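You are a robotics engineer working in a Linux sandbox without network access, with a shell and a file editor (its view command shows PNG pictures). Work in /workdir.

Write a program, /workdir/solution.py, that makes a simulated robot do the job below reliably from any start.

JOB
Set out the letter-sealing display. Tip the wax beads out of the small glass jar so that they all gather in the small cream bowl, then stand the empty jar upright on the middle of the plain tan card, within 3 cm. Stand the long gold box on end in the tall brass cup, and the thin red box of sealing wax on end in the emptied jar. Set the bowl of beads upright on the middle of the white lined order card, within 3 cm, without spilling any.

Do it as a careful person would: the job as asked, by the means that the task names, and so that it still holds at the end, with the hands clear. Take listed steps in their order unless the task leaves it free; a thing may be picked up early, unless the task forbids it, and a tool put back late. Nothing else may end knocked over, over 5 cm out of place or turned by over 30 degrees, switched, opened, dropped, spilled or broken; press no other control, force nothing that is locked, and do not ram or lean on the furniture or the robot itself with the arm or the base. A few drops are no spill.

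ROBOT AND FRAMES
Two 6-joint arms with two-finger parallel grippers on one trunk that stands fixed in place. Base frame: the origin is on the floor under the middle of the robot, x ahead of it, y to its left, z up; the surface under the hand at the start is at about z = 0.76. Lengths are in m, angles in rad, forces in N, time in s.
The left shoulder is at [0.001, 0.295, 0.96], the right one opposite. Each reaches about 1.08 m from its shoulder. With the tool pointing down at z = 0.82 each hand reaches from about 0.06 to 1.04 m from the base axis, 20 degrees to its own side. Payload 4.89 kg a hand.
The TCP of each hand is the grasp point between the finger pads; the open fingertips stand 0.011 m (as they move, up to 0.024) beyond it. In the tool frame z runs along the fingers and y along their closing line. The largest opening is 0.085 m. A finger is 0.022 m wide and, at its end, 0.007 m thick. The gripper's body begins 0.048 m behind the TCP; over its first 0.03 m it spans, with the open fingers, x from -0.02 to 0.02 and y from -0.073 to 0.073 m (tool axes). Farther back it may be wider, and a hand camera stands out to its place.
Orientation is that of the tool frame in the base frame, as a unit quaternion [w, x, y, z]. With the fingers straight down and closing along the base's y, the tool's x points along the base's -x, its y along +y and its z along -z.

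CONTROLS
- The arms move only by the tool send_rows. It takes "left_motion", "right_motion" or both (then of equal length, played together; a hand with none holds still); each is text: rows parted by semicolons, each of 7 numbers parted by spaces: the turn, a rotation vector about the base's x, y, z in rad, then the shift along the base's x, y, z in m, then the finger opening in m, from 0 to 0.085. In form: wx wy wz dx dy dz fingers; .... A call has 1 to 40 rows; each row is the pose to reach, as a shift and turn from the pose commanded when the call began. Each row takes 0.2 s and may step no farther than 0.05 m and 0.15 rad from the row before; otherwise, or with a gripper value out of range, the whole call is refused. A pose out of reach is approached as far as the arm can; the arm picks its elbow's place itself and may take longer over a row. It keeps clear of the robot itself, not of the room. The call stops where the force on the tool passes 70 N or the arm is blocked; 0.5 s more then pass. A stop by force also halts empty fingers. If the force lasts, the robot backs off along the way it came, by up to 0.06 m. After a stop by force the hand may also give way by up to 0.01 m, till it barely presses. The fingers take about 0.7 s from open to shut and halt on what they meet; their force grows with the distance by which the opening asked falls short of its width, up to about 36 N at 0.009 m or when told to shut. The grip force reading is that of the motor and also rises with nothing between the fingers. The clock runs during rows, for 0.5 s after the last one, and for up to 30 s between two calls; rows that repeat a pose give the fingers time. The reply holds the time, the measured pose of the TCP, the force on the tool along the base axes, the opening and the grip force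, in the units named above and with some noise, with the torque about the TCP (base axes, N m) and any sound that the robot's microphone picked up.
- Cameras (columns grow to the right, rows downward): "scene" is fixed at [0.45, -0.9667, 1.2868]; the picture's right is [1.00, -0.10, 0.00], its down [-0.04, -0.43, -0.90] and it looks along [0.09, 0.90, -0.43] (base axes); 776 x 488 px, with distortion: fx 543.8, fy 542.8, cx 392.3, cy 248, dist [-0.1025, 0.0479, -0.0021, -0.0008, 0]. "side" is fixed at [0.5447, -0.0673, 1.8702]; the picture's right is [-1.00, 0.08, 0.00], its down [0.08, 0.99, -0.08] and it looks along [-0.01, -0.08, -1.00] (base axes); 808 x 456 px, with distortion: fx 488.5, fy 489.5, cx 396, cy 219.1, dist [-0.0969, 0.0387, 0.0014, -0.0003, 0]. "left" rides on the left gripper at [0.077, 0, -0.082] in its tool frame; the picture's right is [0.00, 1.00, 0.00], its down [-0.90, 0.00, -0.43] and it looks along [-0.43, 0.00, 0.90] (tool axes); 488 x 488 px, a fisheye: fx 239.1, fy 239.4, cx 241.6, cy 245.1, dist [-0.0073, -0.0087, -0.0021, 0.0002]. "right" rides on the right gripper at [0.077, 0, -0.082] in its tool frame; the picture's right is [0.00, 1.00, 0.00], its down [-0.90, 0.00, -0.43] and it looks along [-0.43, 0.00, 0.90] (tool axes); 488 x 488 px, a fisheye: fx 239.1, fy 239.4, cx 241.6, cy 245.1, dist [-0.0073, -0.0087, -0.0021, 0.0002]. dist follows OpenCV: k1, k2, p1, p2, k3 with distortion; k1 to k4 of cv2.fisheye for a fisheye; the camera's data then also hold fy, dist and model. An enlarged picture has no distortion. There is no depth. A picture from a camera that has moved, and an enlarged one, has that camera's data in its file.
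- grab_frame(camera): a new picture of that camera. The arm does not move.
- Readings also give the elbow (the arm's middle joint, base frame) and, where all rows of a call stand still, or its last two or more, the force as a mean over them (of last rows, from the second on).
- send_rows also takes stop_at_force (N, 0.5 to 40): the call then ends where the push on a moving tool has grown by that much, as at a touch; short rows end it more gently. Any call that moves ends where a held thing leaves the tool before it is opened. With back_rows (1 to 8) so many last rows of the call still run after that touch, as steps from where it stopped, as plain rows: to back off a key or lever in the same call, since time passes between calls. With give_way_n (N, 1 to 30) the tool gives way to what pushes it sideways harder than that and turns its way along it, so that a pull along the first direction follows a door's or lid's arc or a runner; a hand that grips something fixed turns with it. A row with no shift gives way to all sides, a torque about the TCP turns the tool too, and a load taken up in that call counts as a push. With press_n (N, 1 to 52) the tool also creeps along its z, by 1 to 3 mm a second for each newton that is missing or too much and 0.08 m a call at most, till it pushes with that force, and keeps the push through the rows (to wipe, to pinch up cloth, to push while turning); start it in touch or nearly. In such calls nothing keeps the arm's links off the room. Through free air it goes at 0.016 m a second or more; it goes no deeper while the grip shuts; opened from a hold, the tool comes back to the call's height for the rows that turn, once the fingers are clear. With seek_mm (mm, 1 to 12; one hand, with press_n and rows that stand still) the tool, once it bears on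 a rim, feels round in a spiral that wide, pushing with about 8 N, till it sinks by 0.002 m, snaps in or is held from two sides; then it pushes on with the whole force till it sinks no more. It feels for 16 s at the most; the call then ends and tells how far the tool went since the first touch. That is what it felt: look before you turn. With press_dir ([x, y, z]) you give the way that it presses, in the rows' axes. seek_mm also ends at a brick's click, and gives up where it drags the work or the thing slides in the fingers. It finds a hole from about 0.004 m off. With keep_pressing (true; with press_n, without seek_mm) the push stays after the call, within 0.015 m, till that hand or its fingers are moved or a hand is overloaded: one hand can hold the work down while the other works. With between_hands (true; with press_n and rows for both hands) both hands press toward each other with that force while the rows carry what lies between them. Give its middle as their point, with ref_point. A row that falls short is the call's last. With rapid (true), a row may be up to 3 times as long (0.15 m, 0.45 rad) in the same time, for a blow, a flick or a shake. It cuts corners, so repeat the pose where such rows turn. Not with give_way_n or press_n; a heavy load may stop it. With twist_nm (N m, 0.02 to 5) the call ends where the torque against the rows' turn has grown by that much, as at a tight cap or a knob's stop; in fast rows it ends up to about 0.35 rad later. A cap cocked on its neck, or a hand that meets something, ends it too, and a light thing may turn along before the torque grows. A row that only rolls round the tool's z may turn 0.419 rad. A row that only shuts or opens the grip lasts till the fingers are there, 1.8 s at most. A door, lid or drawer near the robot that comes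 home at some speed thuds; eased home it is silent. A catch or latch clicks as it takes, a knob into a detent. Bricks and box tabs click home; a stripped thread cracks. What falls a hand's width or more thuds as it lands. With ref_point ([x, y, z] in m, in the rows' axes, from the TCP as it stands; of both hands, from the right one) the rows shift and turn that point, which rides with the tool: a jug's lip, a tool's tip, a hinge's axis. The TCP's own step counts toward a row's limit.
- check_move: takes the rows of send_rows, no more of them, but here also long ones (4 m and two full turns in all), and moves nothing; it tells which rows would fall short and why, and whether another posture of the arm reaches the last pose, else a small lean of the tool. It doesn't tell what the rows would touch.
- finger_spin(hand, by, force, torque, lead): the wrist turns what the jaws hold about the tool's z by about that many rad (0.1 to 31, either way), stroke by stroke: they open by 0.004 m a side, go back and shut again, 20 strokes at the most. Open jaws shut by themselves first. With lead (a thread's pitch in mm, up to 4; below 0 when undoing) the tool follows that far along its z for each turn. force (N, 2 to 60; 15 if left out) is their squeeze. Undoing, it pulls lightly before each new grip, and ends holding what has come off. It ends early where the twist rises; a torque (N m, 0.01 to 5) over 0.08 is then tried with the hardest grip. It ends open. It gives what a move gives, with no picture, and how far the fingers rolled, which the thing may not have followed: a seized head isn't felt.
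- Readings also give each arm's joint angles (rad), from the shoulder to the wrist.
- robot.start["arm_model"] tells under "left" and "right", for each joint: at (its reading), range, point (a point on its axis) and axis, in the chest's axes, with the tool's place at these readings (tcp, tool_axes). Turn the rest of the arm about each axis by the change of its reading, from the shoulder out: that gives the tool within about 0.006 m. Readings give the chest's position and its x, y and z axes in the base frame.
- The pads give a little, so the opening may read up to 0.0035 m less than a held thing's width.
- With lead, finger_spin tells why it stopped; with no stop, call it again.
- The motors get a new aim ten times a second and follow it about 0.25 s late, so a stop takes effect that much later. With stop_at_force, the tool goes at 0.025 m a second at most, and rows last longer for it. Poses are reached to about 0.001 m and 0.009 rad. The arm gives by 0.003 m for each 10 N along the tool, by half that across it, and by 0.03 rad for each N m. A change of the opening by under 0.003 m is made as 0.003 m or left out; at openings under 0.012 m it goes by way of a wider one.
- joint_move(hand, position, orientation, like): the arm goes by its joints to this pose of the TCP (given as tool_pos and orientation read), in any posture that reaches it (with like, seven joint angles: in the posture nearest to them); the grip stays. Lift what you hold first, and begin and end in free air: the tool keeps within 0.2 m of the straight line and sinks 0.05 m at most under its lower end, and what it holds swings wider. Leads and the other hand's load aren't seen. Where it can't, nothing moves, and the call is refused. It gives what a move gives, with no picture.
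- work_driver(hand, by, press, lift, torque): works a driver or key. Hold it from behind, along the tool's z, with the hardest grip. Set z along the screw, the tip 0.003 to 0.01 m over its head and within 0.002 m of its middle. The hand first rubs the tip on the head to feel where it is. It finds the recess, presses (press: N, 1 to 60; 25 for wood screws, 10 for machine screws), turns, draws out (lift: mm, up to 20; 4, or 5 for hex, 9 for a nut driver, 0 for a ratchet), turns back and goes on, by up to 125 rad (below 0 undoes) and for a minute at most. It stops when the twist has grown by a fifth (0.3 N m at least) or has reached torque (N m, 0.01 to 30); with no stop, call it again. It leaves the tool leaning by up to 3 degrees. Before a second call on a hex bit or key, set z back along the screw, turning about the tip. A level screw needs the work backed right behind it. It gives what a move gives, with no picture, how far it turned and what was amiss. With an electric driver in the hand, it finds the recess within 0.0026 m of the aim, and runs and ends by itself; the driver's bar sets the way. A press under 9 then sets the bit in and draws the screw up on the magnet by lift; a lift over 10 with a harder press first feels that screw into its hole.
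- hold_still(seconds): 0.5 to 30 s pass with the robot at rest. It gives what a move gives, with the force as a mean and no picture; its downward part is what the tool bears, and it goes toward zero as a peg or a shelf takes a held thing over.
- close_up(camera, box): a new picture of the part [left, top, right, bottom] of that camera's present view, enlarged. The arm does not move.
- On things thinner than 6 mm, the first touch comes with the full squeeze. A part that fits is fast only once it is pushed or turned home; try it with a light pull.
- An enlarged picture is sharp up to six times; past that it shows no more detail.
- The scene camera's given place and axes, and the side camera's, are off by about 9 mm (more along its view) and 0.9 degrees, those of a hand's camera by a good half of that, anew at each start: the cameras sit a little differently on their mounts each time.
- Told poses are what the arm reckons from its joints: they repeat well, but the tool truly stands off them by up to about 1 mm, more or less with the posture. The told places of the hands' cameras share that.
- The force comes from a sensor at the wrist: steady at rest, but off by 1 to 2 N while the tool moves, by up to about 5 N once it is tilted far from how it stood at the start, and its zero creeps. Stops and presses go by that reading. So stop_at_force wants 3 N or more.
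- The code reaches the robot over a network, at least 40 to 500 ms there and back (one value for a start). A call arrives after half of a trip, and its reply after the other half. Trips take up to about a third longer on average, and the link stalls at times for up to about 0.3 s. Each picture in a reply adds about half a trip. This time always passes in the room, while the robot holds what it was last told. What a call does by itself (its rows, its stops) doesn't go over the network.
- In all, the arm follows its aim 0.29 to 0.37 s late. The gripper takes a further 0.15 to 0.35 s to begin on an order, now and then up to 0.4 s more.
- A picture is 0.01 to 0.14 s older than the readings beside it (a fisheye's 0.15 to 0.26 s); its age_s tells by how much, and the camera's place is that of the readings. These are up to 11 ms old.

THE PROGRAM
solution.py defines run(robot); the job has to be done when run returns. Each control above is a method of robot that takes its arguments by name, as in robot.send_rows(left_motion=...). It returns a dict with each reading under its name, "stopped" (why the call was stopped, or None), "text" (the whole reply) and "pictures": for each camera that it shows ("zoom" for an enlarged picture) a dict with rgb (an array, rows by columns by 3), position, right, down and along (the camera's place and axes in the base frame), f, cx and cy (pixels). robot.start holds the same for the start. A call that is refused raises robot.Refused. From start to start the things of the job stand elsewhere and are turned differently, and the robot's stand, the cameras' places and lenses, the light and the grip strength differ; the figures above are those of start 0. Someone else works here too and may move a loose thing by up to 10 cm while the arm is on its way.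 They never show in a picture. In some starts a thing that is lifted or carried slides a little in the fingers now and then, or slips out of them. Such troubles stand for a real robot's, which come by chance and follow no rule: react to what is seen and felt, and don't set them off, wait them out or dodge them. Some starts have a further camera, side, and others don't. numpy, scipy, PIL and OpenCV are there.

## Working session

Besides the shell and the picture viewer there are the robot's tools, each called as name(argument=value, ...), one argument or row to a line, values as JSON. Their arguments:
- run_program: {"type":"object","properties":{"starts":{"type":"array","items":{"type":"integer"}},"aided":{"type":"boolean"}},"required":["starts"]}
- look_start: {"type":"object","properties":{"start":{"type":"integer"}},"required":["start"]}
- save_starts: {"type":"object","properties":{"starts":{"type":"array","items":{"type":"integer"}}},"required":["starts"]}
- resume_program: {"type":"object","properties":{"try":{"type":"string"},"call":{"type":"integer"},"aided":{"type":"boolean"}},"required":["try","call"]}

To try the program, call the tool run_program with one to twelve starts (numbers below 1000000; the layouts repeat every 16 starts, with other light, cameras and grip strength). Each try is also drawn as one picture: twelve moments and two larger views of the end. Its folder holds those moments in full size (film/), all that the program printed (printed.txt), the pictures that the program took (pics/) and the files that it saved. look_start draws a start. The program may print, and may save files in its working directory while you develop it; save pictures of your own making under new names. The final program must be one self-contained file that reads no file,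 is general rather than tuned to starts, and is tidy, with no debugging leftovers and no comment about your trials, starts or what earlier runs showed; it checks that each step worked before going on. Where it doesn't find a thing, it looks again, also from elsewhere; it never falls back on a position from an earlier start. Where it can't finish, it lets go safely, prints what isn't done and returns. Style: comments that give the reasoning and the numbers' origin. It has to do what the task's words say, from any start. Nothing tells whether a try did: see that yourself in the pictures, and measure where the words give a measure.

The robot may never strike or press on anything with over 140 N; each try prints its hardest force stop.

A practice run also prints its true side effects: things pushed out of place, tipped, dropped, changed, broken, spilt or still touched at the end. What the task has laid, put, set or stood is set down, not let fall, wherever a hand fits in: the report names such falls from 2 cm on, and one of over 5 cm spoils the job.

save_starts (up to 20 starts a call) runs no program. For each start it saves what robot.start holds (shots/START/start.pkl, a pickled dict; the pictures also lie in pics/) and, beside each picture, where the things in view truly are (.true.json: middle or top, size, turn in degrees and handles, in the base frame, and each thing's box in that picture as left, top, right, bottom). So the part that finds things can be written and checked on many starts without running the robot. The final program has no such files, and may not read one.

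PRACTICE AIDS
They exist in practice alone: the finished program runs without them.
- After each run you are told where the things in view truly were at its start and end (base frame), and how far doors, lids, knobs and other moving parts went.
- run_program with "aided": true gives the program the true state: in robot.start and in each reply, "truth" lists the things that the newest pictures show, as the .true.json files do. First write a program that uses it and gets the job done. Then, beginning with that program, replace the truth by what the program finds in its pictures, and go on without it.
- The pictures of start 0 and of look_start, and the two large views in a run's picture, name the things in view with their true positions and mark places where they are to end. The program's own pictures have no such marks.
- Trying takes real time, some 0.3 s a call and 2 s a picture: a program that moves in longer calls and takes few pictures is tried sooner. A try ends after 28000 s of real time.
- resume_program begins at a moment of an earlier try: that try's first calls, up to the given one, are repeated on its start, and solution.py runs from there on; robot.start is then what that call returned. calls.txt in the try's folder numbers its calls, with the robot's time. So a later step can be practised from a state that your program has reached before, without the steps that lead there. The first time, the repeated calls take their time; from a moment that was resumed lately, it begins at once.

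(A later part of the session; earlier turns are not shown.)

run_program(
  starts=[180,181,182,183,184,185,186,187,188,189,190,191],
  aided=true,
)

```text
start 180: the program ran to its end; ended at 1409 s after 768 calls; force stops 0; side effects: none; picture: runs/031_start180/film.png
truly, at the start (base frame, m): wax bead jar middle [0.332, -0.214, 0.802], turned -44.0 degrees; small bowl middle [0.315, -0.095, 0.784], turned 96.0 degrees; kraft card middle [0.5, 0.08, 0.76], turned -93.0 degrees; gold sticker box middle [0.817, 0.133, 0.775], turned -92.0 degrees; brass cup top [0.974, -0.027, 0.764], turned -90.0 degrees; sealing wax box middle [0.812, 0.172, 0.783], turned -90.0 degrees; bead jar top [0.332, -0.214, 0.764], turned -44.0 degrees; order card middle [0.7, -0.155, 0.76], turned -88.0 degrees; sticker pack middle [0.582, 0.282, 0.825], turned -90.0 degrees; sticker pack middle [0.609, 0.284, 0.822], turned -90.0 degrees; sticker pack middle [0.595, 0.295, 0.819], turned -90.0 degrees; sticker pack middle [0.566, 0.298, 0.817], turned -90.0 degrees; sticker pack middle [0.538, 0.305, 0.821], turned -90.0 degrees; sticker pack middle [0.524, 0.3, 0.819], turned -90.0 degrees; sticker pack middle [0.552, 0.313, 0.817], turned -90.0 degrees; sticker pack middle [0.496, 0.295, 0.817], turned -90.0 degrees
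truly, at the end (base frame, m): wax bead jar middle [0.499, 0.081, 0.803], turned -61.0 degrees; small bowl middle [0.699, -0.152, 0.785], turned 43.0 degrees; kraft card middle [0.5, 0.08, 0.76], turned -93.0 degrees; gold sticker box middle [0.978, -0.027, 0.814], turned 90.0 degrees; brass cup top [0.974, -0.027, 0.764], turned -90.0 degrees; sealing wax box middle [0.409, 0.05, 0.767], turned 175.0 degrees; bead jar top [0.499, 0.081, 0.765], turned -61.0 degrees; order card middle [0.7, -0.155, 0.76], turned -88.0 degrees; wrapping cloth middle [0.339, -0.531, 0.76], its own corners [[0.183, -0.372, 0.761], [0.181, -0.675, 0.761], [0.485, -0.683, 0.761], [0.487, -0.381, 0.761]], 100% lying open; postal scale tare button middle [0.529, -0.605, 0.779], slid to -0.0 (shut 0.0, open 0.002); sticker pack middle [0.496, 0.295, 0.817], turned -90.0 degrees; sticker pack middle [0.524, 0.3, 0.819], turned -90.0 degrees; sticker pack middle [0.538, 0.305, 0.821], turned -90.0 degrees; sticker pack middle [0.552, 0.313, 0.817], turned -90.0 degrees
truly, parts that move: stamp frame slides from 0 (shut) to 14 (open) mm: -0 at the start, -0 to -0 on the way, -0 at the end; postal scale tare button slides from 0 (shut) to 2 (open) mm: -0 at the start, -0 to -0 on the way, -0 at the end
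Mishap: the right arm stopped: the held thing left the tool (made up 413)
Mishap: the right arm stopped: the held thing left the tool (made up 442)
Mishap: the right arm stopped: the held thing left the tool (made up 527)
Mishap: the left arm stopped: the held thing left the tool (made up 962)
Not done: jar to tan card, finding the jar

start 181: the program ran to its end; ended at 1202 s after 733 calls; force stops 0; side effects: wax stick box was dropped, not set down; picture: runs/031_start181/film.png
truly, at the start (base frame, m): wax bead jar middle [0.357, -0.213, 0.802], turned -75.0 degrees; small bowl middle [0.346, 0.091, 0.784], turned -26.0 degrees; kraft card middle [0.5, 0.18, 0.76], turned -93.0 degrees; gold sticker box middle [0.817, 0.233, 0.775], turned -92.0 degrees; brass cup top [0.974, 0.073, 0.764], turned -90.0 degrees; sealing wax box middle [0.812, 0.272, 0.783], turned -90.0 degrees; bead jar top [0.357, -0.213, 0.764], turned -75.0 degrees; order card middle [0.7, -0.055, 0.76], turned -88.0 degrees; sticker pack middle [0.582, 0.382, 0.825], turned -90.0 degrees; sticker pack middle [0.609, 0.384, 0.822], turned -90.0 degrees; greeting card box middle [0.683, 0.221, 0.793], turned -90.0 degrees; sticker pack middle [0.595, 0.395, 0.819], turned -90.0 degrees; sticker pack middle [0.566, 0.398, 0.817], turned -90.0 degrees; sticker pack middle [0.524, 0.4, 0.819], turned -90.0 degrees; sticker pack middle [0.538, 0.405, 0.821], turned -90.0 degrees; sticker pack middle [0.496, 0.395, 0.817], turned -90.0 degrees
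truly, at the end (base frame, m): wax bead jar middle [0.501, 0.18, 0.803], turned -167.0 degrees; small bowl middle [0.701, -0.054, 0.785], turned -63.0 degrees; kraft card middle [0.5, 0.18, 0.76], turned -93.0 degrees; gold sticker box middle [0.985, 0.071, 0.814], turned 84.0 degrees; brass cup top [0.974, 0.073, 0.764], turned -90.0 degrees; sealing wax box middle [0.583, 0.189, 0.794], turned 1.0 degrees; bead jar top [0.501, 0.18, 0.765], turned -167.0 degrees; order card middle [0.7, -0.055, 0.76], turned -88.0 degrees; sticker pack middle [0.496, 0.395, 0.817], turned -90.0 degrees; sticker pack middle [0.524, 0.4, 0.819], turned -90.0 degrees; sticker pack middle [0.538, 0.405, 0.821], turned -90.0 degrees; wrapping cloth middle [0.339, -0.431, 0.76], its own corners [[0.183, -0.272, 0.761], [0.181, -0.575, 0.761], [0.485, -0.583, 0.761], [0.487, -0.281, 0.761]], 100% lying open; sticker pack middle [0.552, 0.413, 0.817], turned -90.0 degrees; postal scale tare button middle [0.529, -0.505, 0.779], slid to -0.0 (shut 0.0, open 0.002); sticker pack middle [0.566, 0.398, 0.817], turned -90.0 degrees; sticker pack middle [0.582, 0.382, 0.825], turned -90.0 degrees
truly, parts that move: postal scale tare button slides from 0 (shut) to 2 (open) mm: -0 at the start, -0 to -0 on the way, -0 at the end; stamp frame slides from 0 (shut) to 14 (open) mm: -0 at the start, -0 to -0 on the way, -0 at the end; second small drawer slides from 0 (shut) to 50 (open) mm: 0 at the start, 0 to 0 on the way, 0 at the end
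Mishap: the right arm stopped: the held thing left the tool (made up 589)
Mishap: the left arm stopped: the held thing left the tool (made up 602)
Not done: jar to tan card, finding the jar

start 182: the program ran to its end; ended at 917 s after 441 calls; force stops 0; side effects: none; picture: runs/031_start182/film.png
truly, at the start (base frame, m): wax bead jar middle [0.382, -0.141, 0.802], turned -137.0 degrees; small bowl middle [0.321, 0.156, 0.784], turned 63.0 degrees; kraft card middle [0.5, 0.18, 0.76], turned -93.0 degrees; gold sticker box middle [0.816, 0.125, 0.775], turned -169.0 degrees; brass cup top [0.974, 0.073, 0.764], turned -90.0 degrees; sealing wax box middle [0.812, 0.272, 0.783], turned -90.0 degrees; bead jar top [0.382, -0.141, 0.764], turned -137.0 degrees; order card middle [0.7, -0.055, 0.76], turned -88.0 degrees; sticker pack middle [0.609, 0.384, 0.822], turned -90.0 degrees; sticker pack middle [0.582, 0.382, 0.825], turned -90.0 degrees; sticker pack middle [0.595, 0.395, 0.819], turned -90.0 degrees; sticker pack middle [0.566, 0.398, 0.817], turned -90.0 degrees; sticker pack middle [0.538, 0.405, 0.821], turned -90.0 degrees; sticker pack middle [0.552, 0.413, 0.817], turned -90.0 degrees; gift tag box middle [0.705, 0.315, 0.793], turned -92.0 degrees; clear lid middle [0.742, 0.427, 0.81], turned -91.0 degrees
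truly, at the end (base frame, m): wax bead jar middle [0.501, 0.183, 0.803], turned 115.0 degrees; small bowl middle [0.698, -0.054, 0.785], turned 30.0 degrees; kraft card middle [0.5, 0.18, 0.76], turned -93.0 degrees; gold sticker box middle [0.981, 0.071, 0.814], turned 0.0 degrees; brass cup top [0.974, 0.073, 0.764], turned -90.0 degrees; sealing wax box middle [0.503, 0.183, 0.819], turned -96.0 degrees; bead jar top [0.501, 0.183, 0.765], turned 115.0 degrees; order card middle [0.7, -0.055, 0.76], turned -88.0 degrees; sticker pack middle [0.496, 0.395, 0.817], turned -90.0 degrees; sticker pack middle [0.524, 0.4, 0.819], turned -90.0 degrees; sticker pack middle [0.538, 0.405, 0.821], turned -90.0 degrees; wrapping cloth middle [0.339, -0.431, 0.76], its own corners [[0.183, -0.272, 0.761], [0.181, -0.575, 0.761], [0.485, -0.583, 0.761], [0.487, -0.281, 0.761]], 100% lying open; sticker pack middle [0.552, 0.413, 0.817], turned -90.0 degrees; postal scale tare button middle [0.529, -0.505, 0.779], slid to -0.0 (shut 0.0, open 0.002); sticker pack middle [0.566, 0.398, 0.817], turned -90.0 degrees; sticker pack middle [0.582, 0.382, 0.825], turned -90.0 degrees
truly, parts that move: postal scale tare button slides from 0 (shut) to 2 (open) mm: -0 at the start, -0 to -0 on the way, -0 at the end; stamp frame slides from 0 (shut) to 14 (open) mm: -0 at the start, -0 to -0 on the way, -0 at the end; second small drawer slides from 0 (shut) to 50 (open) mm: 0 at the start, 0 to 0 on the way, 0 at the end
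Mishap: the right arm stopped: the held thing left the tool (made up 101)
Mishap: the left arm stopped: the held thing left the tool (made up 904)
Mishap: the right arm stopped: the held thing left the tool (made up 290)
Mishap: the left arm stopped: the held thing left the tool (made up 251)

start 183: the program ran to its end; ended at 511 s after 289 calls; force stops 0; side effects: none; picture: runs/031_start183/film.png
truly, at the start (base frame, m): wax bead jar middle [0.284, -0.266, 0.802], turned -153.0 degrees; small bowl middle [0.363, 0.016, 0.784], turned -97.0 degrees; kraft card middle [0.5, 0.08, 0.76], turned -93.0 degrees; gold sticker box middle [0.817, 0.133, 0.775], turned -92.0 degrees; brass cup top [0.974, -0.027, 0.764], turned -90.0 degrees; sealing wax box middle [0.812, 0.172, 0.783], turned -90.0 degrees; bead jar top [0.284, -0.266, 0.764], turned -153.0 degrees; order card middle [0.7, -0.155, 0.76], turned -88.0 degrees; sticker pack middle [0.582, 0.282, 0.825], turned -90.0 degrees; sticker pack middle [0.609, 0.284, 0.822], turned -90.0 degrees; sticker pack middle [0.595, 0.295, 0.819], turned -90.0 degrees; sticker pack middle [0.566, 0.298, 0.817], turned -90.0 degrees; sticker pack middle [0.538, 0.305, 0.821], turned -90.0 degrees; greeting card box middle [0.683, 0.121, 0.793], turned -90.0 degrees; sticker pack middle [0.524, 0.3, 0.819], turned -90.0 degrees; sticker pack middle [0.552, 0.313, 0.817], turned -90.0 degrees
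truly, at the end (base frame, m): wax bead jar middle [0.498, 0.081, 0.803], turned 145.0 degrees; small bowl middle [0.701, -0.153, 0.785], turned -135.0 degrees; kraft card middle [0.5, 0.08, 0.76], turned -93.0 degrees; gold sticker box middle [0.983, -0.028, 0.814], turned 85.0 degrees; brass cup top [0.974, -0.027, 0.764], turned -90.0 degrees; sealing wax box middle [0.495, 0.076, 0.819], turned 89.0 degrees; bead jar top [0.498, 0.081, 0.765], turned 145.0 degrees; order card middle [0.7, -0.155, 0.76], turned -88.0 degrees; wrapping cloth middle [0.339, -0.531, 0.76], its own corners [[0.183, -0.372, 0.761], [0.181, -0.675, 0.761], [0.485, -0.683, 0.761], [0.487, -0.381, 0.761]], 100% lying open; sticker pack middle [0.496, 0.295, 0.817], turned -90.0 degrees; sticker pack middle [0.524, 0.3, 0.819], turned -90.0 degrees; sticker pack middle [0.538, 0.305, 0.821], turned -90.0 degrees; sticker pack middle [0.552, 0.313, 0.817], turned -90.0 degrees
truly, parts that move: stamp frame slides from 0 (shut) to 14 (open) mm: -0 at the start, -0 to -0 on the way, -0 at the end
Mishap: the right arm stopped: the held thing left the tool (made up 902)
Mishap: the left arm stopped: the held thing left the tool (made up 79)

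start 184: the program ran to its end; ended at 818 s after 475 calls; force stops 0; side effects: none; picture: runs/031_start184/film.png
truly, at the start (base frame, m): wax bead jar middle [0.342, -0.199, 0.802], turned 172.0 degrees; small bowl middle [0.321, 0.051, 0.784], turned 69.0 degrees; kraft card middle [0.5, 0.08, 0.76], turned -93.0 degrees; gold sticker box middle [0.817, 0.133, 0.775], turned -92.0 degrees; brass cup top [0.974, -0.027, 0.764], turned -90.0 degrees; sealing wax box middle [0.812, 0.172, 0.783], turned -90.0 degrees; bead jar top [0.342, -0.199, 0.764], turned 172.0 degrees; order card middle [0.7, -0.155, 0.76], turned -88.0 degrees; ink pad middle [0.54, -0.18, 0.768], turned -90.0 degrees; sticker pack middle [0.582, 0.282, 0.825], turned -90.0 degrees; backing card middle [0.54, -0.31, 0.761], turned -92.0 degrees; sticker pack middle [0.609, 0.284, 0.822], turned -90.0 degrees; sticker pack middle [0.538, 0.305, 0.821], turned -90.0 degrees; sticker pack middle [0.524, 0.3, 0.819], turned -90.0 degrees; sticker pack middle [0.496, 0.295, 0.817], turned -90.0 degrees; sticker pack middle [0.566, 0.298, 0.817], turned -90.0 degrees
truly, at the end (base frame, m): wax bead jar middle [0.5, 0.082, 0.803], turned 90.0 degrees; small bowl middle [0.7, -0.154, 0.785], turned 20.0 degrees; kraft card middle [0.5, 0.08, 0.76], turned -93.0 degrees; gold sticker box middle [0.984, -0.027, 0.814], turned -90.0 degrees; brass cup top [0.974, -0.027, 0.764], turned -90.0 degrees; sealing wax box middle [0.5, 0.08, 0.819], turned 84.0 degrees; bead jar top [0.5, 0.082, 0.765], turned 90.0 degrees; order card middle [0.7, -0.155, 0.76], turned -88.0 degrees; wrapping cloth middle [0.339, -0.531, 0.76], its own corners [[0.183, -0.372, 0.761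], [0.181, -0.675, 0.761], [0.485, -0.683, 0.761], [0.487, -0.381, 0.761]], 100% lying open; sticker pack middle [0.496, 0.295, 0.817], turned -90.0 degrees; sticker pack middle [0.524, 0.3, 0.819], turned -90.0 degrees; sticker pack middle [0.538, 0.305, 0.821], turned -90.0 degrees; sticker pack middle [0.552, 0.313, 0.817], turned -90.0 degrees
truly, parts that move: stamp frame slides from 0 (shut) to 14 (open) mm: -0 at the start, -0 to -0 on the way, -0 at the end; postal scale tare button slides from 0 (shut) to 2 (open) mm: -0 at the start, -0 to -0 on the way, -0 at the end; light switch turns from -4 (shut) to 4 (open) degrees: -4.5 at the start, -4.5 to -4.5 on the way, -4.5 at the end
Mishap: the gold box has slid in the fingers
Mishap: the gold box slipped out of the fingers
Mishap: the left arm stopped: the held thing left the tool (made up 275)
Mishap: the right arm stopped: the held thing left the tool (made up 237)
Mishap: the right arm stopped: stopped in row 14 (right hand): the force on the tool changed by as much as was asked; the commanded pose now lies on the row's line, as far along as the tool got
Mishap: the right arm stopped: the held thing left the tool (made up 392)

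start 185: the program ran to its end; ended at 682 s after 350 calls; force stops 0; side effects: none; picture: runs/031_start185/film.png
truly, at the start (base frame, m): wax bead jar middle [0.392, -0.202, 0.802], turned -23.0 degrees; small bowl middle [0.421, -0.02, 0.784], turned -84.0 degrees; kraft card middle [0.55, 0.08, 0.76], turned -93.0 degrees; gold sticker box middle [0.867, 0.133, 0.775], turned -92.0 degrees; brass cup top [1.024, -0.027, 0.764], turned -90.0 degrees; sealing wax box middle [0.862, 0.172, 0.783], turned -90.0 degrees; bead jar top [0.392, -0.202, 0.764], turned -23.0 degrees; order card middle [0.75, -0.155, 0.76], turned -88.0 degrees; sticker pack middle [0.546, 0.295, 0.817], turned -90.0 degrees; sticker pack middle [0.574, 0.3, 0.819], turned -90.0 degrees; sticker pack middle [0.588, 0.305, 0.821], turned -90.0 degrees; sticker pack middle [0.632, 0.282, 0.825], turned -90.0 degrees; sticker pack middle [0.616, 0.298, 0.817], turned -90.0 degrees; sticker pack middle [0.602, 0.313, 0.817], turned -90.0 degrees; sticker pack middle [0.659, 0.284, 0.822], turned -90.0 degrees; sticker pack middle [0.645, 0.295, 0.819], turned -90.0 degrees
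truly, at the end (base frame, m): wax bead jar middle [0.55, 0.08, 0.803], turned -9.0 degrees; small bowl middle [0.75, -0.153, 0.785], turned -134.0 degrees; kraft card middle [0.55, 0.08, 0.76], turned -93.0 degrees; gold sticker box middle [1.029, -0.026, 0.814], turned 89.0 degrees; brass cup top [1.024, -0.027, 0.764], turned -90.0 degrees; sealing wax box middle [0.55, 0.08, 0.819], turned 6.0 degrees; bead jar top [0.55, 0.08, 0.765], turned -9.0 degrees; order card middle [0.75, -0.155, 0.76], turned -88.0 degrees; wrapping cloth middle [0.389, -0.531, 0.76], its own corners [[0.233, -0.372, 0.761], [0.231, -0.675, 0.761], [0.535, -0.683, 0.761], [0.537, -0.381, 0.761]], 100% lying open; postal scale tare button middle [0.579, -0.605, 0.779], slid to -0.0 (shut 0.0, open 0.002); sticker pack middle [0.546, 0.295, 0.817], turned -90.0 degrees
truly, parts that move: stamp frame slides from 0 (shut) to 14 (open) mm: -0 at the start, -0 to -0 on the way, -0 at the end; postal scale tare button slides from 0 (shut) to 2 (open) mm: -0 at the start, -0 to -0 on the way, -0 at the end
Mishap: the right arm stopped: the held thing left the tool (made up 536)
Mishap: the right arm stopped: the held thing left the tool (made up 384)

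start 186: the program ran to its end; ended at 966 s after 448 calls; force stops 0; side effects: none; picture: runs/031_start186/film.png
truly, at the start (base frame, m): wax bead jar middle [0.308, -0.352, 0.802], turned -57.0 degrees; small bowl middle [0.456, -0.149, 0.784], turned -84.0 degrees; kraft card middle [0.55, -0.02, 0.76], turned -93.0 degrees; gold sticker box middle [0.866, -0.015, 0.775], turned -2.0 degrees; brass cup top [1.024, -0.127, 0.764], turned -90.0 degrees; sealing wax box middle [0.862, 0.072, 0.783], turned -90.0 degrees; bead jar top [0.308, -0.352, 0.764], turned -57.0 degrees; order card middle [0.75, -0.255, 0.76], turned -88.0 degrees; sticker pack middle [0.546, 0.195, 0.817], turned -90.0 degrees; sticker pack middle [0.574, 0.2, 0.819], turned -90.0 degrees; sticker pack middle [0.588, 0.205, 0.821], turned -90.0 degrees; sticker pack middle [0.632, 0.182, 0.825], turned -90.0 degrees; sticker pack middle [0.616, 0.198, 0.817], turned -90.0 degrees; sticker pack middle [0.602, 0.213, 0.817], turned -90.0 degrees; sticker pack middle [0.659, 0.184, 0.822], turned -90.0 degrees; sticker pack middle [0.645, 0.195, 0.819], turned -90.0 degrees
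truly, at the end (base frame, m): wax bead jar middle [0.552, -0.022, 0.803], turned -60.0 degrees; small bowl middle [0.456, -0.149, 0.784], turned -84.0 degrees; kraft card middle [0.55, -0.02, 0.76], turned -93.0 degrees; gold sticker box middle [1.026, -0.11, 0.814], turned -91.0 degrees; brass cup top [1.024, -0.127, 0.764], turned -90.0 degrees; sealing wax box middle [0.602, 0.005, 0.784], turned 70.0 degrees; bead jar top [0.552, -0.022, 0.765], turned -60.0 degrees; order card middle [0.75, -0.255, 0.76], turned -88.0 degrees; wrapping cloth middle [0.389, -0.631, 0.76], its own corners [[0.233, -0.472, 0.761], [0.231, -0.775, 0.761], [0.535, -0.783, 0.761], [0.537, -0.481, 0.761]], 100% lying open
truly, parts that move: wrapping drawer slides from 0 (shut) to 300 (open) mm: 0 at the start, 0 to 0 on the way, 0 at the end; stamp frame slides from 0 (shut) to 14 (open) mm: -0 at the start, -0 to -0 on the way, -0 at the end; postal scale tare button slides from 0 (shut) to 2 (open) mm: -0 at the start, -0 to -0 on the way, -0 at the end; top pink notebook cover turns from 0 (shut) to 180 (open) degrees: -0 at the start, -0 to -0 on the way, -0 at the end; tape drawer slides from 0 (shut) to 300 (open) mm: 0 at the start, 0 to 0 on the way, 0 at the end; light switch turns from -4 (shut) to 4 (open) degrees: -4.5 at the start, -4.5 to -4.5 on the way, -4.5 at the end
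Mishap: the right arm stopped: the held thing left the tool (made up 420)
Mishap: the right arm stopped: stopped in row 14 (right hand): the force on the tool changed by as much as was asked; the commanded pose now lies on the row's line, as far along as the tool got
Mishap: the right arm stopped: the held thing left the tool (made up 107)
Mishap: the right arm stopped: the held thing left the tool (made up 632)
Mishap: the right arm stopped: the held thing left the tool (made up 620)
Mishap: there is no room to take the red box
Mishap: there is no room to take the red box
Mishap: the red box isn't to be seen
Not done: red box to jar, bowl to order card, finding the red box

start 187: the program ran to its end; ended at 509 s after 271 calls; force stops 0; side effects: none; picture: runs/031_start187/film.png
truly, at the start (base frame, m): wax bead jar middle [0.387, -0.345, 0.802], turned 152.0 degrees; small bowl middle [0.344, -0.031, 0.784], turned 66.0 degrees; kraft card middle [0.5, 0.03, 0.76], turned -93.0 degrees; gold sticker box middle [0.81, -0.04, 0.775], turned 176.0 degrees; brass cup top [0.974, -0.077, 0.764], turned -90.0 degrees; sealing wax box middle [0.812, 0.122, 0.783], turned -90.0 degrees; bead jar top [0.387, -0.345, 0.764], turned 152.0 degrees; order card middle [0.7, -0.205, 0.76], turned -88.0 degrees; small print middle [0.694, -0.37, 0.761], its own corners [[0.625, -0.328, 0.76], [0.628, -0.417, 0.76], [0.763, -0.413, 0.76], [0.76, -0.323, 0.76]], 100% lying open; paste pot lid middle [0.77, -0.5, 0.787], turned -90.0 degrees; backing card middle [0.54, -0.36, 0.761], turned -92.0 degrees; paste pot middle [0.77, -0.5, 0.775], turned -90.0 degrees; self inking stamp middle [0.82, -0.18, 0.808], turned -90.0 degrees; water jug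 middle [0.925, -0.505, 0.865], turned -90.0 degrees; ink pad middle [0.54, -0.23, 0.768], turned -90.0 degrees; sticker pack middle [0.496, 0.245, 0.817], turned -90.0 degrees
truly, at the end (base frame, m): wax bead jar middle [0.499, 0.031, 0.803], turned 152.0 degrees; small bowl middle [0.344, -0.031, 0.784], turned 66.0 degrees; kraft card middle [0.5, 0.03, 0.76], turned -93.0 degrees; gold sticker box middle [0.981, -0.082, 0.814], turned 65.0 degrees; brass cup top [0.974, -0.077, 0.764], turned -90.0 degrees; sealing wax box middle [0.779, 0.11, 0.812], turned -99.0 degrees; bead jar top [0.499, 0.031, 0.765], turned 152.0 degrees; order card middle [0.7, -0.205, 0.76], turned -88.0 degrees; wrapping cloth middle [0.339, -0.581, 0.76], its own corners [[0.183, -0.422, 0.761], [0.181, -0.725, 0.761], [0.485, -0.733, 0.761], [0.487, -0.431, 0.761]], 100% lying open; postal scale tare button middle [0.529, -0.655, 0.779], slid to -0.0 (shut 0.0, open 0.002)
truly, parts that move: stamp frame slides from 0 (shut) to 14 (open) mm: -0 at the start, -0 to -0 on the way, -0 at the end; postal scale tare button slides from 0 (shut) to 2 (open) mm: -0 at the start, -0 to -0 on the way, -0 at the end; top pink notebook cover turns from 0 (shut) to 180 (open) degrees: -0 at the start, -0 to -0 on the way, -0 at the end
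Mishap: the right arm stopped: the held thing left the tool (made up 350)
Mishap: there is no room to take the red box
Mishap: there is no room to take the red box
Mishap: there is no room to take the red box
Mishap: there is no room to take the red box
Not done: red box to jar, bowl to order card, finding the red box

start 188: the program ran to its end; ended at 626 s after 340 calls; force stops 0; side effects: gold foil pack was dropped, not set down; picture: runs/031_start188/film.png
truly, at the start (base frame, m): wax bead jar middle [0.277, -0.183, 0.802], turned 46.0 degrees; small bowl middle [0.291, -0.044, 0.784], turned 16.0 degrees; kraft card middle [0.5, 0.08, 0.76], turned -93.0 degrees; gold sticker box middle [0.817, 0.133, 0.775], turned -92.0 degrees; brass cup top [0.974, -0.027, 0.764], turned -90.0 degrees; sealing wax box middle [0.812, 0.172, 0.783], turned -90.0 degrees; bead jar top [0.277, -0.183, 0.764], turned 46.0 degrees; order card middle [0.7, -0.155, 0.76], turned -88.0 degrees; sticker pack middle [0.582, 0.282, 0.825], turned -90.0 degrees; backing card middle [0.54, -0.31, 0.761], turned -92.0 degrees; sticker pack middle [0.609, 0.284, 0.822], turned -90.0 degrees; ink pad middle [0.54, -0.18, 0.768], turned -90.0 degrees; sticker pack middle [0.538, 0.305, 0.821], turned -90.0 degrees; sticker pack middle [0.524, 0.3, 0.819], turned -90.0 degrees; sticker pack middle [0.566, 0.298, 0.817], turned -90.0 degrees; sticker pack middle [0.595, 0.295, 0.819], turned -90.0 degrees
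truly, at the end (base frame, m): wax bead jar middle [0.5, 0.08, 0.803], turned -15.0 degrees; small bowl middle [0.291, -0.044, 0.784], turned 16.0 degrees; kraft card middle [0.5, 0.08, 0.76], turned -93.0 degrees; gold sticker box middle [0.883, 0.064, 0.795], turned 179.0 degrees; brass cup top [0.974, -0.027, 0.764], turned -90.0 degrees; sealing wax box middle [0.823, 0.206, 0.783], turned -91.0 degrees; bead jar top [0.5, 0.08, 0.765], turned -15.0 degrees; order card middle [0.7, -0.155, 0.76], turned -88.0 degrees; wrapping cloth middle [0.339, -0.531, 0.76], its own corners [[0.183, -0.372, 0.761], [0.181, -0.675, 0.761], [0.485, -0.683, 0.761], [0.487, -0.381, 0.761]], 100% lying open; postal scale tare button middle [0.529, -0.605, 0.779], slid to -0.0 (shut 0.0, open 0.002); sticker pack middle [0.496, 0.295, 0.817], turned -90.0 degrees; sticker pack middle [0.524, 0.3, 0.819], turned -90.0 degrees; sticker pack middle [0.538, 0.305, 0.821], turned -90.0 degrees; sticker pack middle [0.552, 0.313, 0.817], turned -90.0 degrees
truly, parts that move: stamp frame slides from 0 (shut) to 14 (open) mm: -0 at the start, -0 to -0 on the way, -0 at the end; postal scale tare button slides from 0 (shut) to 2 (open) mm: -0 at the start, -0 to -0 on the way, -0 at the end; light switch turns from -4 (shut) to 4 (open) degrees: -4.5 at the start, -4.5 to -4.5 on the way, -4.5 at the end
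Mishap: the right arm stopped: the held thing left the tool (made up 886)
Mishap: the left arm stopped: the held thing left the tool (made up 659)
Mishap: the gold box isn't where it was
Mishap: the gold box isn't where it was
Mishap: the gold box isn't where it was
Mishap: the gold box isn't where it was
Not done: gold box to cup, red box to jar, bowl to order card, finding the gold box

start 189: the program ran to its end; ended at 650 s after 341 calls; force stops 0; side effects: none; picture: runs/031_start189/film.png
truly, at the start (base frame, m): wax bead jar middle [0.266, -0.093, 0.802], turned 160.0 degrees; small bowl middle [0.38, -0.084, 0.784], turned -2.0 degrees; kraft card middle [0.5, 0.08, 0.76], turned -93.0 degrees; gold sticker box middle [0.817, 0.133, 0.775], turned -92.0 degrees; brass cup top [0.974, -0.027, 0.764], turned -90.0 degrees; sealing wax box middle [0.812, 0.172, 0.783], turned -90.0 degrees; bead jar top [0.266, -0.093, 0.764], turned 160.0 degrees; order card middle [0.7, -0.155, 0.76], turned -88.0 degrees; sticker pack middle [0.582, 0.282, 0.825], turned -90.0 degrees; sticker pack middle [0.609, 0.284, 0.822], turned -90.0 degrees; sticker pack middle [0.595, 0.295, 0.819], turned -90.0 degrees; sticker pack middle [0.538, 0.305, 0.821], turned -90.0 degrees; sticker pack middle [0.566, 0.298, 0.817], turned -90.0 degrees; sticker pack middle [0.524, 0.3, 0.819], turned -90.0 degrees; sticker pack middle [0.552, 0.313, 0.817], turned -90.0 degrees; backing card middle [0.54, -0.31, 0.761], turned -92.0 degrees
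truly, at the end (base frame, m): wax bead jar middle [0.499, 0.08, 0.803], turned 170.0 degrees; small bowl middle [0.38, -0.084, 0.784], turned -2.0 degrees; kraft card middle [0.5, 0.08, 0.76], turned -93.0 degrees; gold sticker box middle [0.979, -0.025, 0.814], turned 102.0 degrees; brass cup top [0.974, -0.027, 0.764], turned -90.0 degrees; sealing wax box middle [0.589, 0.21, 0.813], turned -104.0 degrees; bead jar top [0.499, 0.08, 0.765], turned 170.0 degrees; order card middle [0.7, -0.155, 0.76], turned -88.0 degrees; wrapping cloth middle [0.339, -0.531, 0.76], its own corners [[0.183, -0.372, 0.761], [0.181, -0.675, 0.761], [0.485, -0.683, 0.761], [0.487, -0.381, 0.761]], 100% lying open; postal scale tare button middle [0.529, -0.605, 0.779], slid to -0.0 (shut 0.0, open 0.002); sticker pack middle [0.496, 0.295, 0.817], turned -90.0 degrees; sticker pack middle [0.524, 0.3, 0.819], turned -90.0 degrees; sticker pack middle [0.538, 0.305, 0.821], turned -90.0 degrees; sticker pack middle [0.552, 0.313, 0.817], turned -90.0 degrees
truly, parts that move: stamp frame slides from 0 (shut) to 14 (open) mm: -0 at the start, -0 to -0 on the way, -0 at the end; postal scale tare button slides from 0 (shut) to 2 (open) mm: -0 at the start, -0 to -0 on the way, -0 at the end
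Mishap: the right arm stopped: stopped in row 9 (right hand): the held thing left the tool; the commanded pose is now the measured one
Mishap: the right arm stopped: stopped in row 9 (right hand): the held thing left the tool; the commanded pose is now the measured one
Mishap: the right arm stopped: the held thing left the tool (made up 140)
Mishap: the red box isn't to be seen
Not done: red box to jar, bowl to order card, finding the red box

start 190: the program ran to its end; ended at 1034 s after 698 calls; force stops 0; side effects: none; picture: runs/031_start190/film.png
truly, at the start (base frame, m): wax bead jar middle [0.468, -0.075, 0.802], turned 6.0 degrees; small bowl middle [0.341, -0.002, 0.784], turned -25.0 degrees; kraft card middle [0.55, 0.13, 0.76], turned -93.0 degrees; gold sticker box middle [0.859, 0.02, 0.775], turned -179.0 degrees; brass cup top [0.951, -0.032, 0.764], turned 179.0 degrees; sealing wax box middle [0.862, 0.222, 0.783], turned -90.0 degrees; bead jar top [0.468, -0.075, 0.764], turned 6.0 degrees; order card middle [0.75, -0.105, 0.76], turned -88.0 degrees; sticker pack middle [0.632, 0.332, 0.825], turned -90.0 degrees; sticker pack middle [0.659, 0.334, 0.822], turned -90.0 degrees; sticker pack middle [0.588, 0.355, 0.821], turned -90.0 degrees; sticker pack middle [0.574, 0.35, 0.819], turned -90.0 degrees; backing card middle [0.59, -0.26, 0.761], turned -92.0 degrees; sticker pack middle [0.616, 0.348, 0.817], turned -90.0 degrees; sticker pack middle [0.645, 0.345, 0.819], turned -90.0 degrees; sticker pack middle [0.546, 0.345, 0.817], turned -90.0 degrees
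truly, at the end (base frame, m): wax bead jar middle [0.55, 0.13, 0.803], turned 113.0 degrees; small bowl middle [0.75, -0.103, 0.785], turned -59.0 degrees; kraft card middle [0.55, 0.13, 0.76], turned -93.0 degrees; gold sticker box middle [0.958, -0.037, 0.814], turned -114.0 degrees; brass cup top [0.951, -0.032, 0.764], turned 179.0 degrees; sealing wax box middle [0.631, 0.206, 0.783], turned -36.0 degrees; bead jar top [0.55, 0.13, 0.765], turned 113.0 degrees; order card middle [0.75, -0.105, 0.76], turned -88.0 degrees; wrapping cloth middle [0.389, -0.481, 0.76], its own corners [[0.233, -0.322, 0.761], [0.231, -0.625, 0.761], [0.535, -0.633, 0.761], [0.537, -0.331, 0.761]], 100% lying open; sticker pack middle [0.546, 0.345, 0.817], turned -90.0 degrees; sticker pack middle [0.574, 0.35, 0.819], turned -90.0 degrees; postal scale tare button middle [0.579, -0.555, 0.779], slid to -0.0 (shut 0.0, open 0.002); sticker pack middle [0.588, 0.355, 0.821], turned -90.0 degrees; sticker pack middle [0.602, 0.363, 0.817], turned -90.0 degrees
truly, parts that move: postal scale tare button slides from 0 (shut) to 2 (open) mm: -0 at the start, -0 to -0 on the way, -0 at the end; stamp frame slides from 0 (shut) to 14 (open) mm: -0 at the start, -0 to -0 on the way, -0 at the end; light switch turns from -4 (shut) to 4 (open) degrees: -4.5 at the start, -4.5 to -4.5 on the way, -4.5 at the end
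Mishap: the left arm stopped: stopped in row 14 (left hand): the force on the tool changed by as much as was asked; the commanded pose now lies on the row's line, as far along as the tool got
Mishap: the left arm stopped: the held thing left the tool (made up 211)
Mishap: the left arm stopped: the held thing left the tool (made up 129)
Mishap: the right arm stopped: the held thing left the tool (made up 889)
Mishap: the right arm stopped: the held thing left the tool (made up 119)
Not done: the last check

start 191: the program ran to its end; ended at 681 s after 387 calls; force stops 0; side effects: none; picture: runs/031_start191/film.png
truly, at the start (base frame, m): wax bead jar middle [0.402, -0.22, 0.802], turned 37.0 degrees; small bowl middle [0.294, 0.041, 0.784], turned -77.0 degrees; kraft card middle [0.5, 0.13, 0.76], turned -93.0 degrees; gold sticker box middle [0.817, 0.183, 0.775], turned -92.0 degrees; brass cup top [0.974, 0.023, 0.764], turned -90.0 degrees; sealing wax box middle [0.804, 0.065, 0.783], turned -4.0 degrees; bead jar top [0.402, -0.22, 0.764], turned 37.0 degrees; order card middle [0.7, -0.105, 0.76], turned -88.0 degrees; sticker pack middle [0.582, 0.332, 0.825], turned -90.0 degrees; sticker pack middle [0.496, 0.345, 0.817], turned -90.0 degrees; sticker pack middle [0.524, 0.35, 0.819], turned -90.0 degrees; sticker pack middle [0.538, 0.355, 0.821], turned -90.0 degrees; sticker pack middle [0.566, 0.348, 0.817], turned -90.0 degrees; sticker pack middle [0.552, 0.363, 0.817], turned -90.0 degrees; sticker pack middle [0.609, 0.334, 0.822], turned -90.0 degrees; sticker pack middle [0.595, 0.345, 0.819], turned -90.0 degrees
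truly, at the end (base frame, m): wax bead jar middle [0.501, 0.13, 0.803], turned 13.0 degrees; small bowl middle [0.7, -0.103, 0.785], turned -125.0 degrees; kraft card middle [0.5, 0.13, 0.76], turned -93.0 degrees; gold sticker box middle [0.981, 0.022, 0.814], turned 101.0 degrees; brass cup top [0.974, 0.023, 0.764], turned -90.0 degrees; sealing wax box middle [0.5, 0.131, 0.819], turned -6.0 degrees; bead jar top [0.501, 0.13, 0.765], turned 13.0 degrees; order card middle [0.7, -0.105, 0.76], turned -88.0 degrees; wrapping cloth middle [0.339, -0.481, 0.76], its own corners [[0.183, -0.322, 0.761], [0.181, -0.625, 0.761], [0.485, -0.633, 0.761], [0.487, -0.331, 0.761]], 100% lying open; sticker pack middle [0.496, 0.345, 0.817], turned -90.0 degrees; sticker pack middle [0.524, 0.35, 0.819], turned -90.0 degrees; postal scale tare button middle [0.529, -0.555, 0.779], slid to -0.0 (shut 0.0, open 0.002); sticker pack middle [0.538, 0.355, 0.821], turned -90.0 degrees; sticker pack middle [0.552, 0.363, 0.817], turned -90.0 degrees; sticker pack middle [0.566, 0.348, 0.817], turned -90.0 degrees; sticker pack middle [0.582, 0.332, 0.825], turned -90.0 degrees
truly, parts that move: stamp frame slides from 0 (shut) to 14 (open) mm: -0 at the start, -0 to -0 on the way, -0 at the end; postal scale tare button slides from 0 (shut) to 2 (open) mm: -0 at the start, -0 to -0 on the way, -0 at the end
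Mishap: the gold box isn't where it was
Mishap: the left arm stopped: the held thing left the tool (made up 793)
Mishap: the left arm stopped: the held thing left the tool (made up 399)
```

```bash
cd /workdir; f() { grep -v " zoom\| held \|seek.* s0.00\| low \|released\| width\|STOP" runs/031_start$1/log.txt | awk -v n=$2 '/INJECT slip red/{c++} c>=n' | cut -c1-125 | head -$3; }; for r in 180 181 190; do echo == $r; f $r 2 16; done; echo == 189; grep -v " zoom\|seek.* s0.00" runs/031_start189/log.txt | grep -B9 -A7 "TROUBLE.*row 9" | cut -c1-125
```

```text
== 180
#367 t763 INJECT slip red box [0.519  0.0805 0.9865]
#369 t765 mishap red box [0.5089 0.0839 0.9448] err[99.9 33.9 177.8] tilt 90
#376 t780 spot jar [0.4983 0.0806 0.8025] err[-0.7 -0.4 -0.5] tilt 0 s1.00
#376 t780 end red box NONE s0.00
#380 t786 spot jar [0.4982 0.0801 0.8025] err[-0.8 -0.9 -0.5] tilt 0 s1.00
#380 t786 end red box NONE s0.00
#384 t793 spot jar [0.5949 0.1138 0.8025] err[95.9 32.8 -0.5] tilt 0 s0.27
#388 t798 seek jar [0.4989 0.0801 0.8025] err[-0.1 -0.9 -0.5] tilt 0 s0.98
#388 t798 grasp bowl cost 0.28 right head -24 lean 13 open 0.022 [ 0.3636 -0.1168  0.808 ]
#393 t811 spot bowl [ 0.3152 -0.096   0.7845] err[0.2 -1.0 0.5] tilt 0 s1.00
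#396 t815 spot bowl [ 0.3153 -0.0961  0.7845] err[0.3 -1.1 0.5] tilt 0 s1.00
#403 t826 spot order card [ 0.5346 -0.1927  0.7605] err[-165.4 -37.7 0.5] tilt 0 s0.00
#403 t826 aim order card 0.1932 288.0000
#406 t832 spot order card [ 0.5366 -0.3107  0.7605] err[-163.4 -155.7 0.5] tilt 0 s0.00
#409 t837 spot order card [ 0.5366 -0.3107  0.7605] err[-163.4 -155.7 0.5] tilt 0 s0.00
#412 t841 spot order card [ 0.5686 -0.2987  0.7605] err[-131.4 -143.7 0.5] tilt 0 s0.00
== 181
#232 t467 INJECT slip red box [0.6033 0.1875 0.9898]
#234 t468 mishap red box [0.5683 0.1983 0.9617] err[-18.7 9.3 166.7] tilt 90
#241 t482 spot jar [0.5025 0.1807 0.8025] err[1.5 0.7 -0.5] tilt 0 s1.00
#241 t482 end red box NONE s0.00
#245 t488 spot jar [0.502  0.181  0.8025] err[1.0 1.0 -0.5] tilt 0 s1.00
#245 t488 end red box NONE s0.00
#249 t494 spot jar [0.5738 0.2618 0.8025] err[72.8 81.8 -0.5] tilt 0 s0.36
#253 t499 seek jar [0.5016 0.1802 0.8025] err[0.6 0.2 -0.5] tilt 0 s1.00
#253 t499 grasp bowl cost 0.24 right head -72 lean 13 open 0.022 [0.3639 0.0407 0.808 ]
#258 t512 spot bowl [0.3454 0.0903 0.7845] err[-0.6 -0.7 0.5] tilt 0 s1.00
#258 t512 spot jar [0.3246 0.0652 0.8025] err[-176.4 -114.8 -0.5] tilt 0 s0.00
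#261 t516 spot bowl [0.345  0.0906 0.7845] err[-1.0 -0.4 0.5] tilt 0 s1.00
#261 t516 spot jar [0.3206 0.0592 0.8025] err[-180.4 -120.8 -0.5] tilt 0 s0.00
#268 t526 spot order card [ 0.5567 -0.0863  0.7605] err[-143.3 -31.3 0.5] tilt 0 s0.00
#268 t526 aim order card 0.1610 252.0000
#271 t531 spot order card [ 0.5529 -0.0829  0.7605] err[-147.1 -27.9 0.5] tilt 0 s0.06
== 190
#327 t567 INJECT slip red box [0.5826 0.132  0.9828]
#329 t568 mishap red box [0.5863 0.1434 0.9385] err[-44.7 -62.6 155.5] tilt 180
#336 t581 spot jar [0.5499 0.1299 0.8025] err[-0.1 -0.1 -0.5] tilt 0 s1.00
#336 t581 end red box NONE s0.00
#340 t585 spot jar [0.5494 0.1301 0.8025] err[-0.6 0.1 -0.5] tilt 0 s1.00
#340 t585 end red box NONE s0.00
#344 t590 spot jar [0.4455 0.0228 0.8025] err[-104.5 -107.2 -0.5] tilt 0 s0.21
#348 t594 seek jar [0.5498 0.1295 0.8025] err[-0.2 -0.5 -0.5] tilt 0 s1.00
#348 t594 grasp bowl cost 0.27 right head -60 lean 13 open 0.022 [ 0.3685 -0.0473  0.808 ]
#352 t603 spot bowl [ 0.3408 -0.0022  0.7845] err[-0.2 -0.2 0.5] tilt 0 s1.00
#352 t603 spot jar [ 0.3288 -0.0395  0.8025] err[-221.2 -169.5 -0.5] tilt 0 s0.00
#355 t607 spot bowl [ 0.341  -0.0025  0.7845] err[0.0 -0.5 0.5] tilt 0 s1.00
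#355 t607 spot jar [ 0.3328 -0.0455  0.8025] err[-217.2 -175.5 -0.5] tilt 0 s0.00
#362 t616 spot order card [ 0.6071 -0.1252  0.7605] err[-142.9 -20.2 0.5] tilt 0 s0.00
#362 t616 aim order card 0.1925 264.0000
#365 t620 spot order card [ 0.5911 -0.2592  0.7605] err[-158.9 -154.2 0.5] tilt 0 s0.00
== 189
#155 t288 released 0.0432 0.0430
#160 t300 spot cup [ 0.974  -0.0286  0.764 ] err[0.0 -1.6 0.0] tilt None s1.00
#160 t300 end gold box NONE s1.00
#160 t300 grasp red box cost 2.39 right head 1 lean 29 open 0.028 [0.7802 0.204  0.8047]
#165 t318 spot red box [0.8222 0.2045 0.783 ] err[-0.8 -1.5 0.0] tilt 0 s1.00
#168 t321 spot red box [0.8223 0.2044 0.783 ] err[-0.7 -1.6 0.0] tilt 0 s1.00
#170 t326 width 0.0140 27.6
#173 t327 held red box [0.8221 0.2045 0.7829] err[-0.9 -1.5 -0.1] tilt 0/0 d1.0 turn 0.0
#174 t330 STOP send_rows stopped in row 9 (right hand): the held thing left the tool; the commanded 
#174 t330 TROUBLE the right arm stopped: stopped in row 9 (right hand): the held thing left the tool; the commanded pose is n
#176 t331 mishap red box [0.8203 0.2043 0.8515] err[8.3 -0.7 68.5] tilt 0
#176 t331 width 0.0032 0.0 [0.7773 0.2037 0.8732]
#178 t334 released 0.0192 0.0190
#204 t376 seek red box [0.8113 0.2036 0.783 ] err[-0.7 -1.4 0.0] tilt 0 s0.95
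#204 t376 found red box [0.8109 0.2004 0.783 ] err[-1.1 -4.6 0.0] tilt 0 s0.97
#204 t376 level 0.9168
#204 t376 grasp red box cost 2.77 right head 0 lean 29 open 0.028 [0.7793 0.2036 0.8047]
#209 t397 spot red box [0.8111 0.2035 0.783 ] err[-0.9 -1.5 0.0] tilt 0 s1.00
#212 t400 spot red box [0.8114 0.2035 0.783 ] err[-0.6 -1.5 0.0] tilt 0 s1.00
#214 t405 width 0.0140 28.3
#217 t406 held red box [0.8113 0.2033 0.7827] err[-0.7 -0.7 -0.3] tilt 0/0 d1.4 turn 0.0
#218 t409 STOP send_rows stopped in row 9 (right hand): the held thing left the tool; the commanded 
#218 t409 TROUBLE the right arm stopped: stopped in row 9 (right hand): the held thing left the tool; the commanded pose is n
#220 t410 mishap red box [0.8098 0.2032 0.8519] err[-0.2 -1.8 68.9] tilt 0
#220 t410 width 0.0040 0.0 [0.7763 0.2032 0.8735]
#222 t413 released 0.0188 0.0190
#248 t454 seek red box [0.8102 0.204  0.783 ] err[0.2 -1.0 0.0] tilt 0 s1.00
#248 t454 found red box [0.809  0.2042 0.7827] err[-1.0 -0.8 -0.3] tilt 0 s0.89
#248 t454 level 0.8916
#248 t454 grasp red box cost 2.85 right head -3 lean 29 open 0.028 [0.7782 0.2054 0.8047]
```

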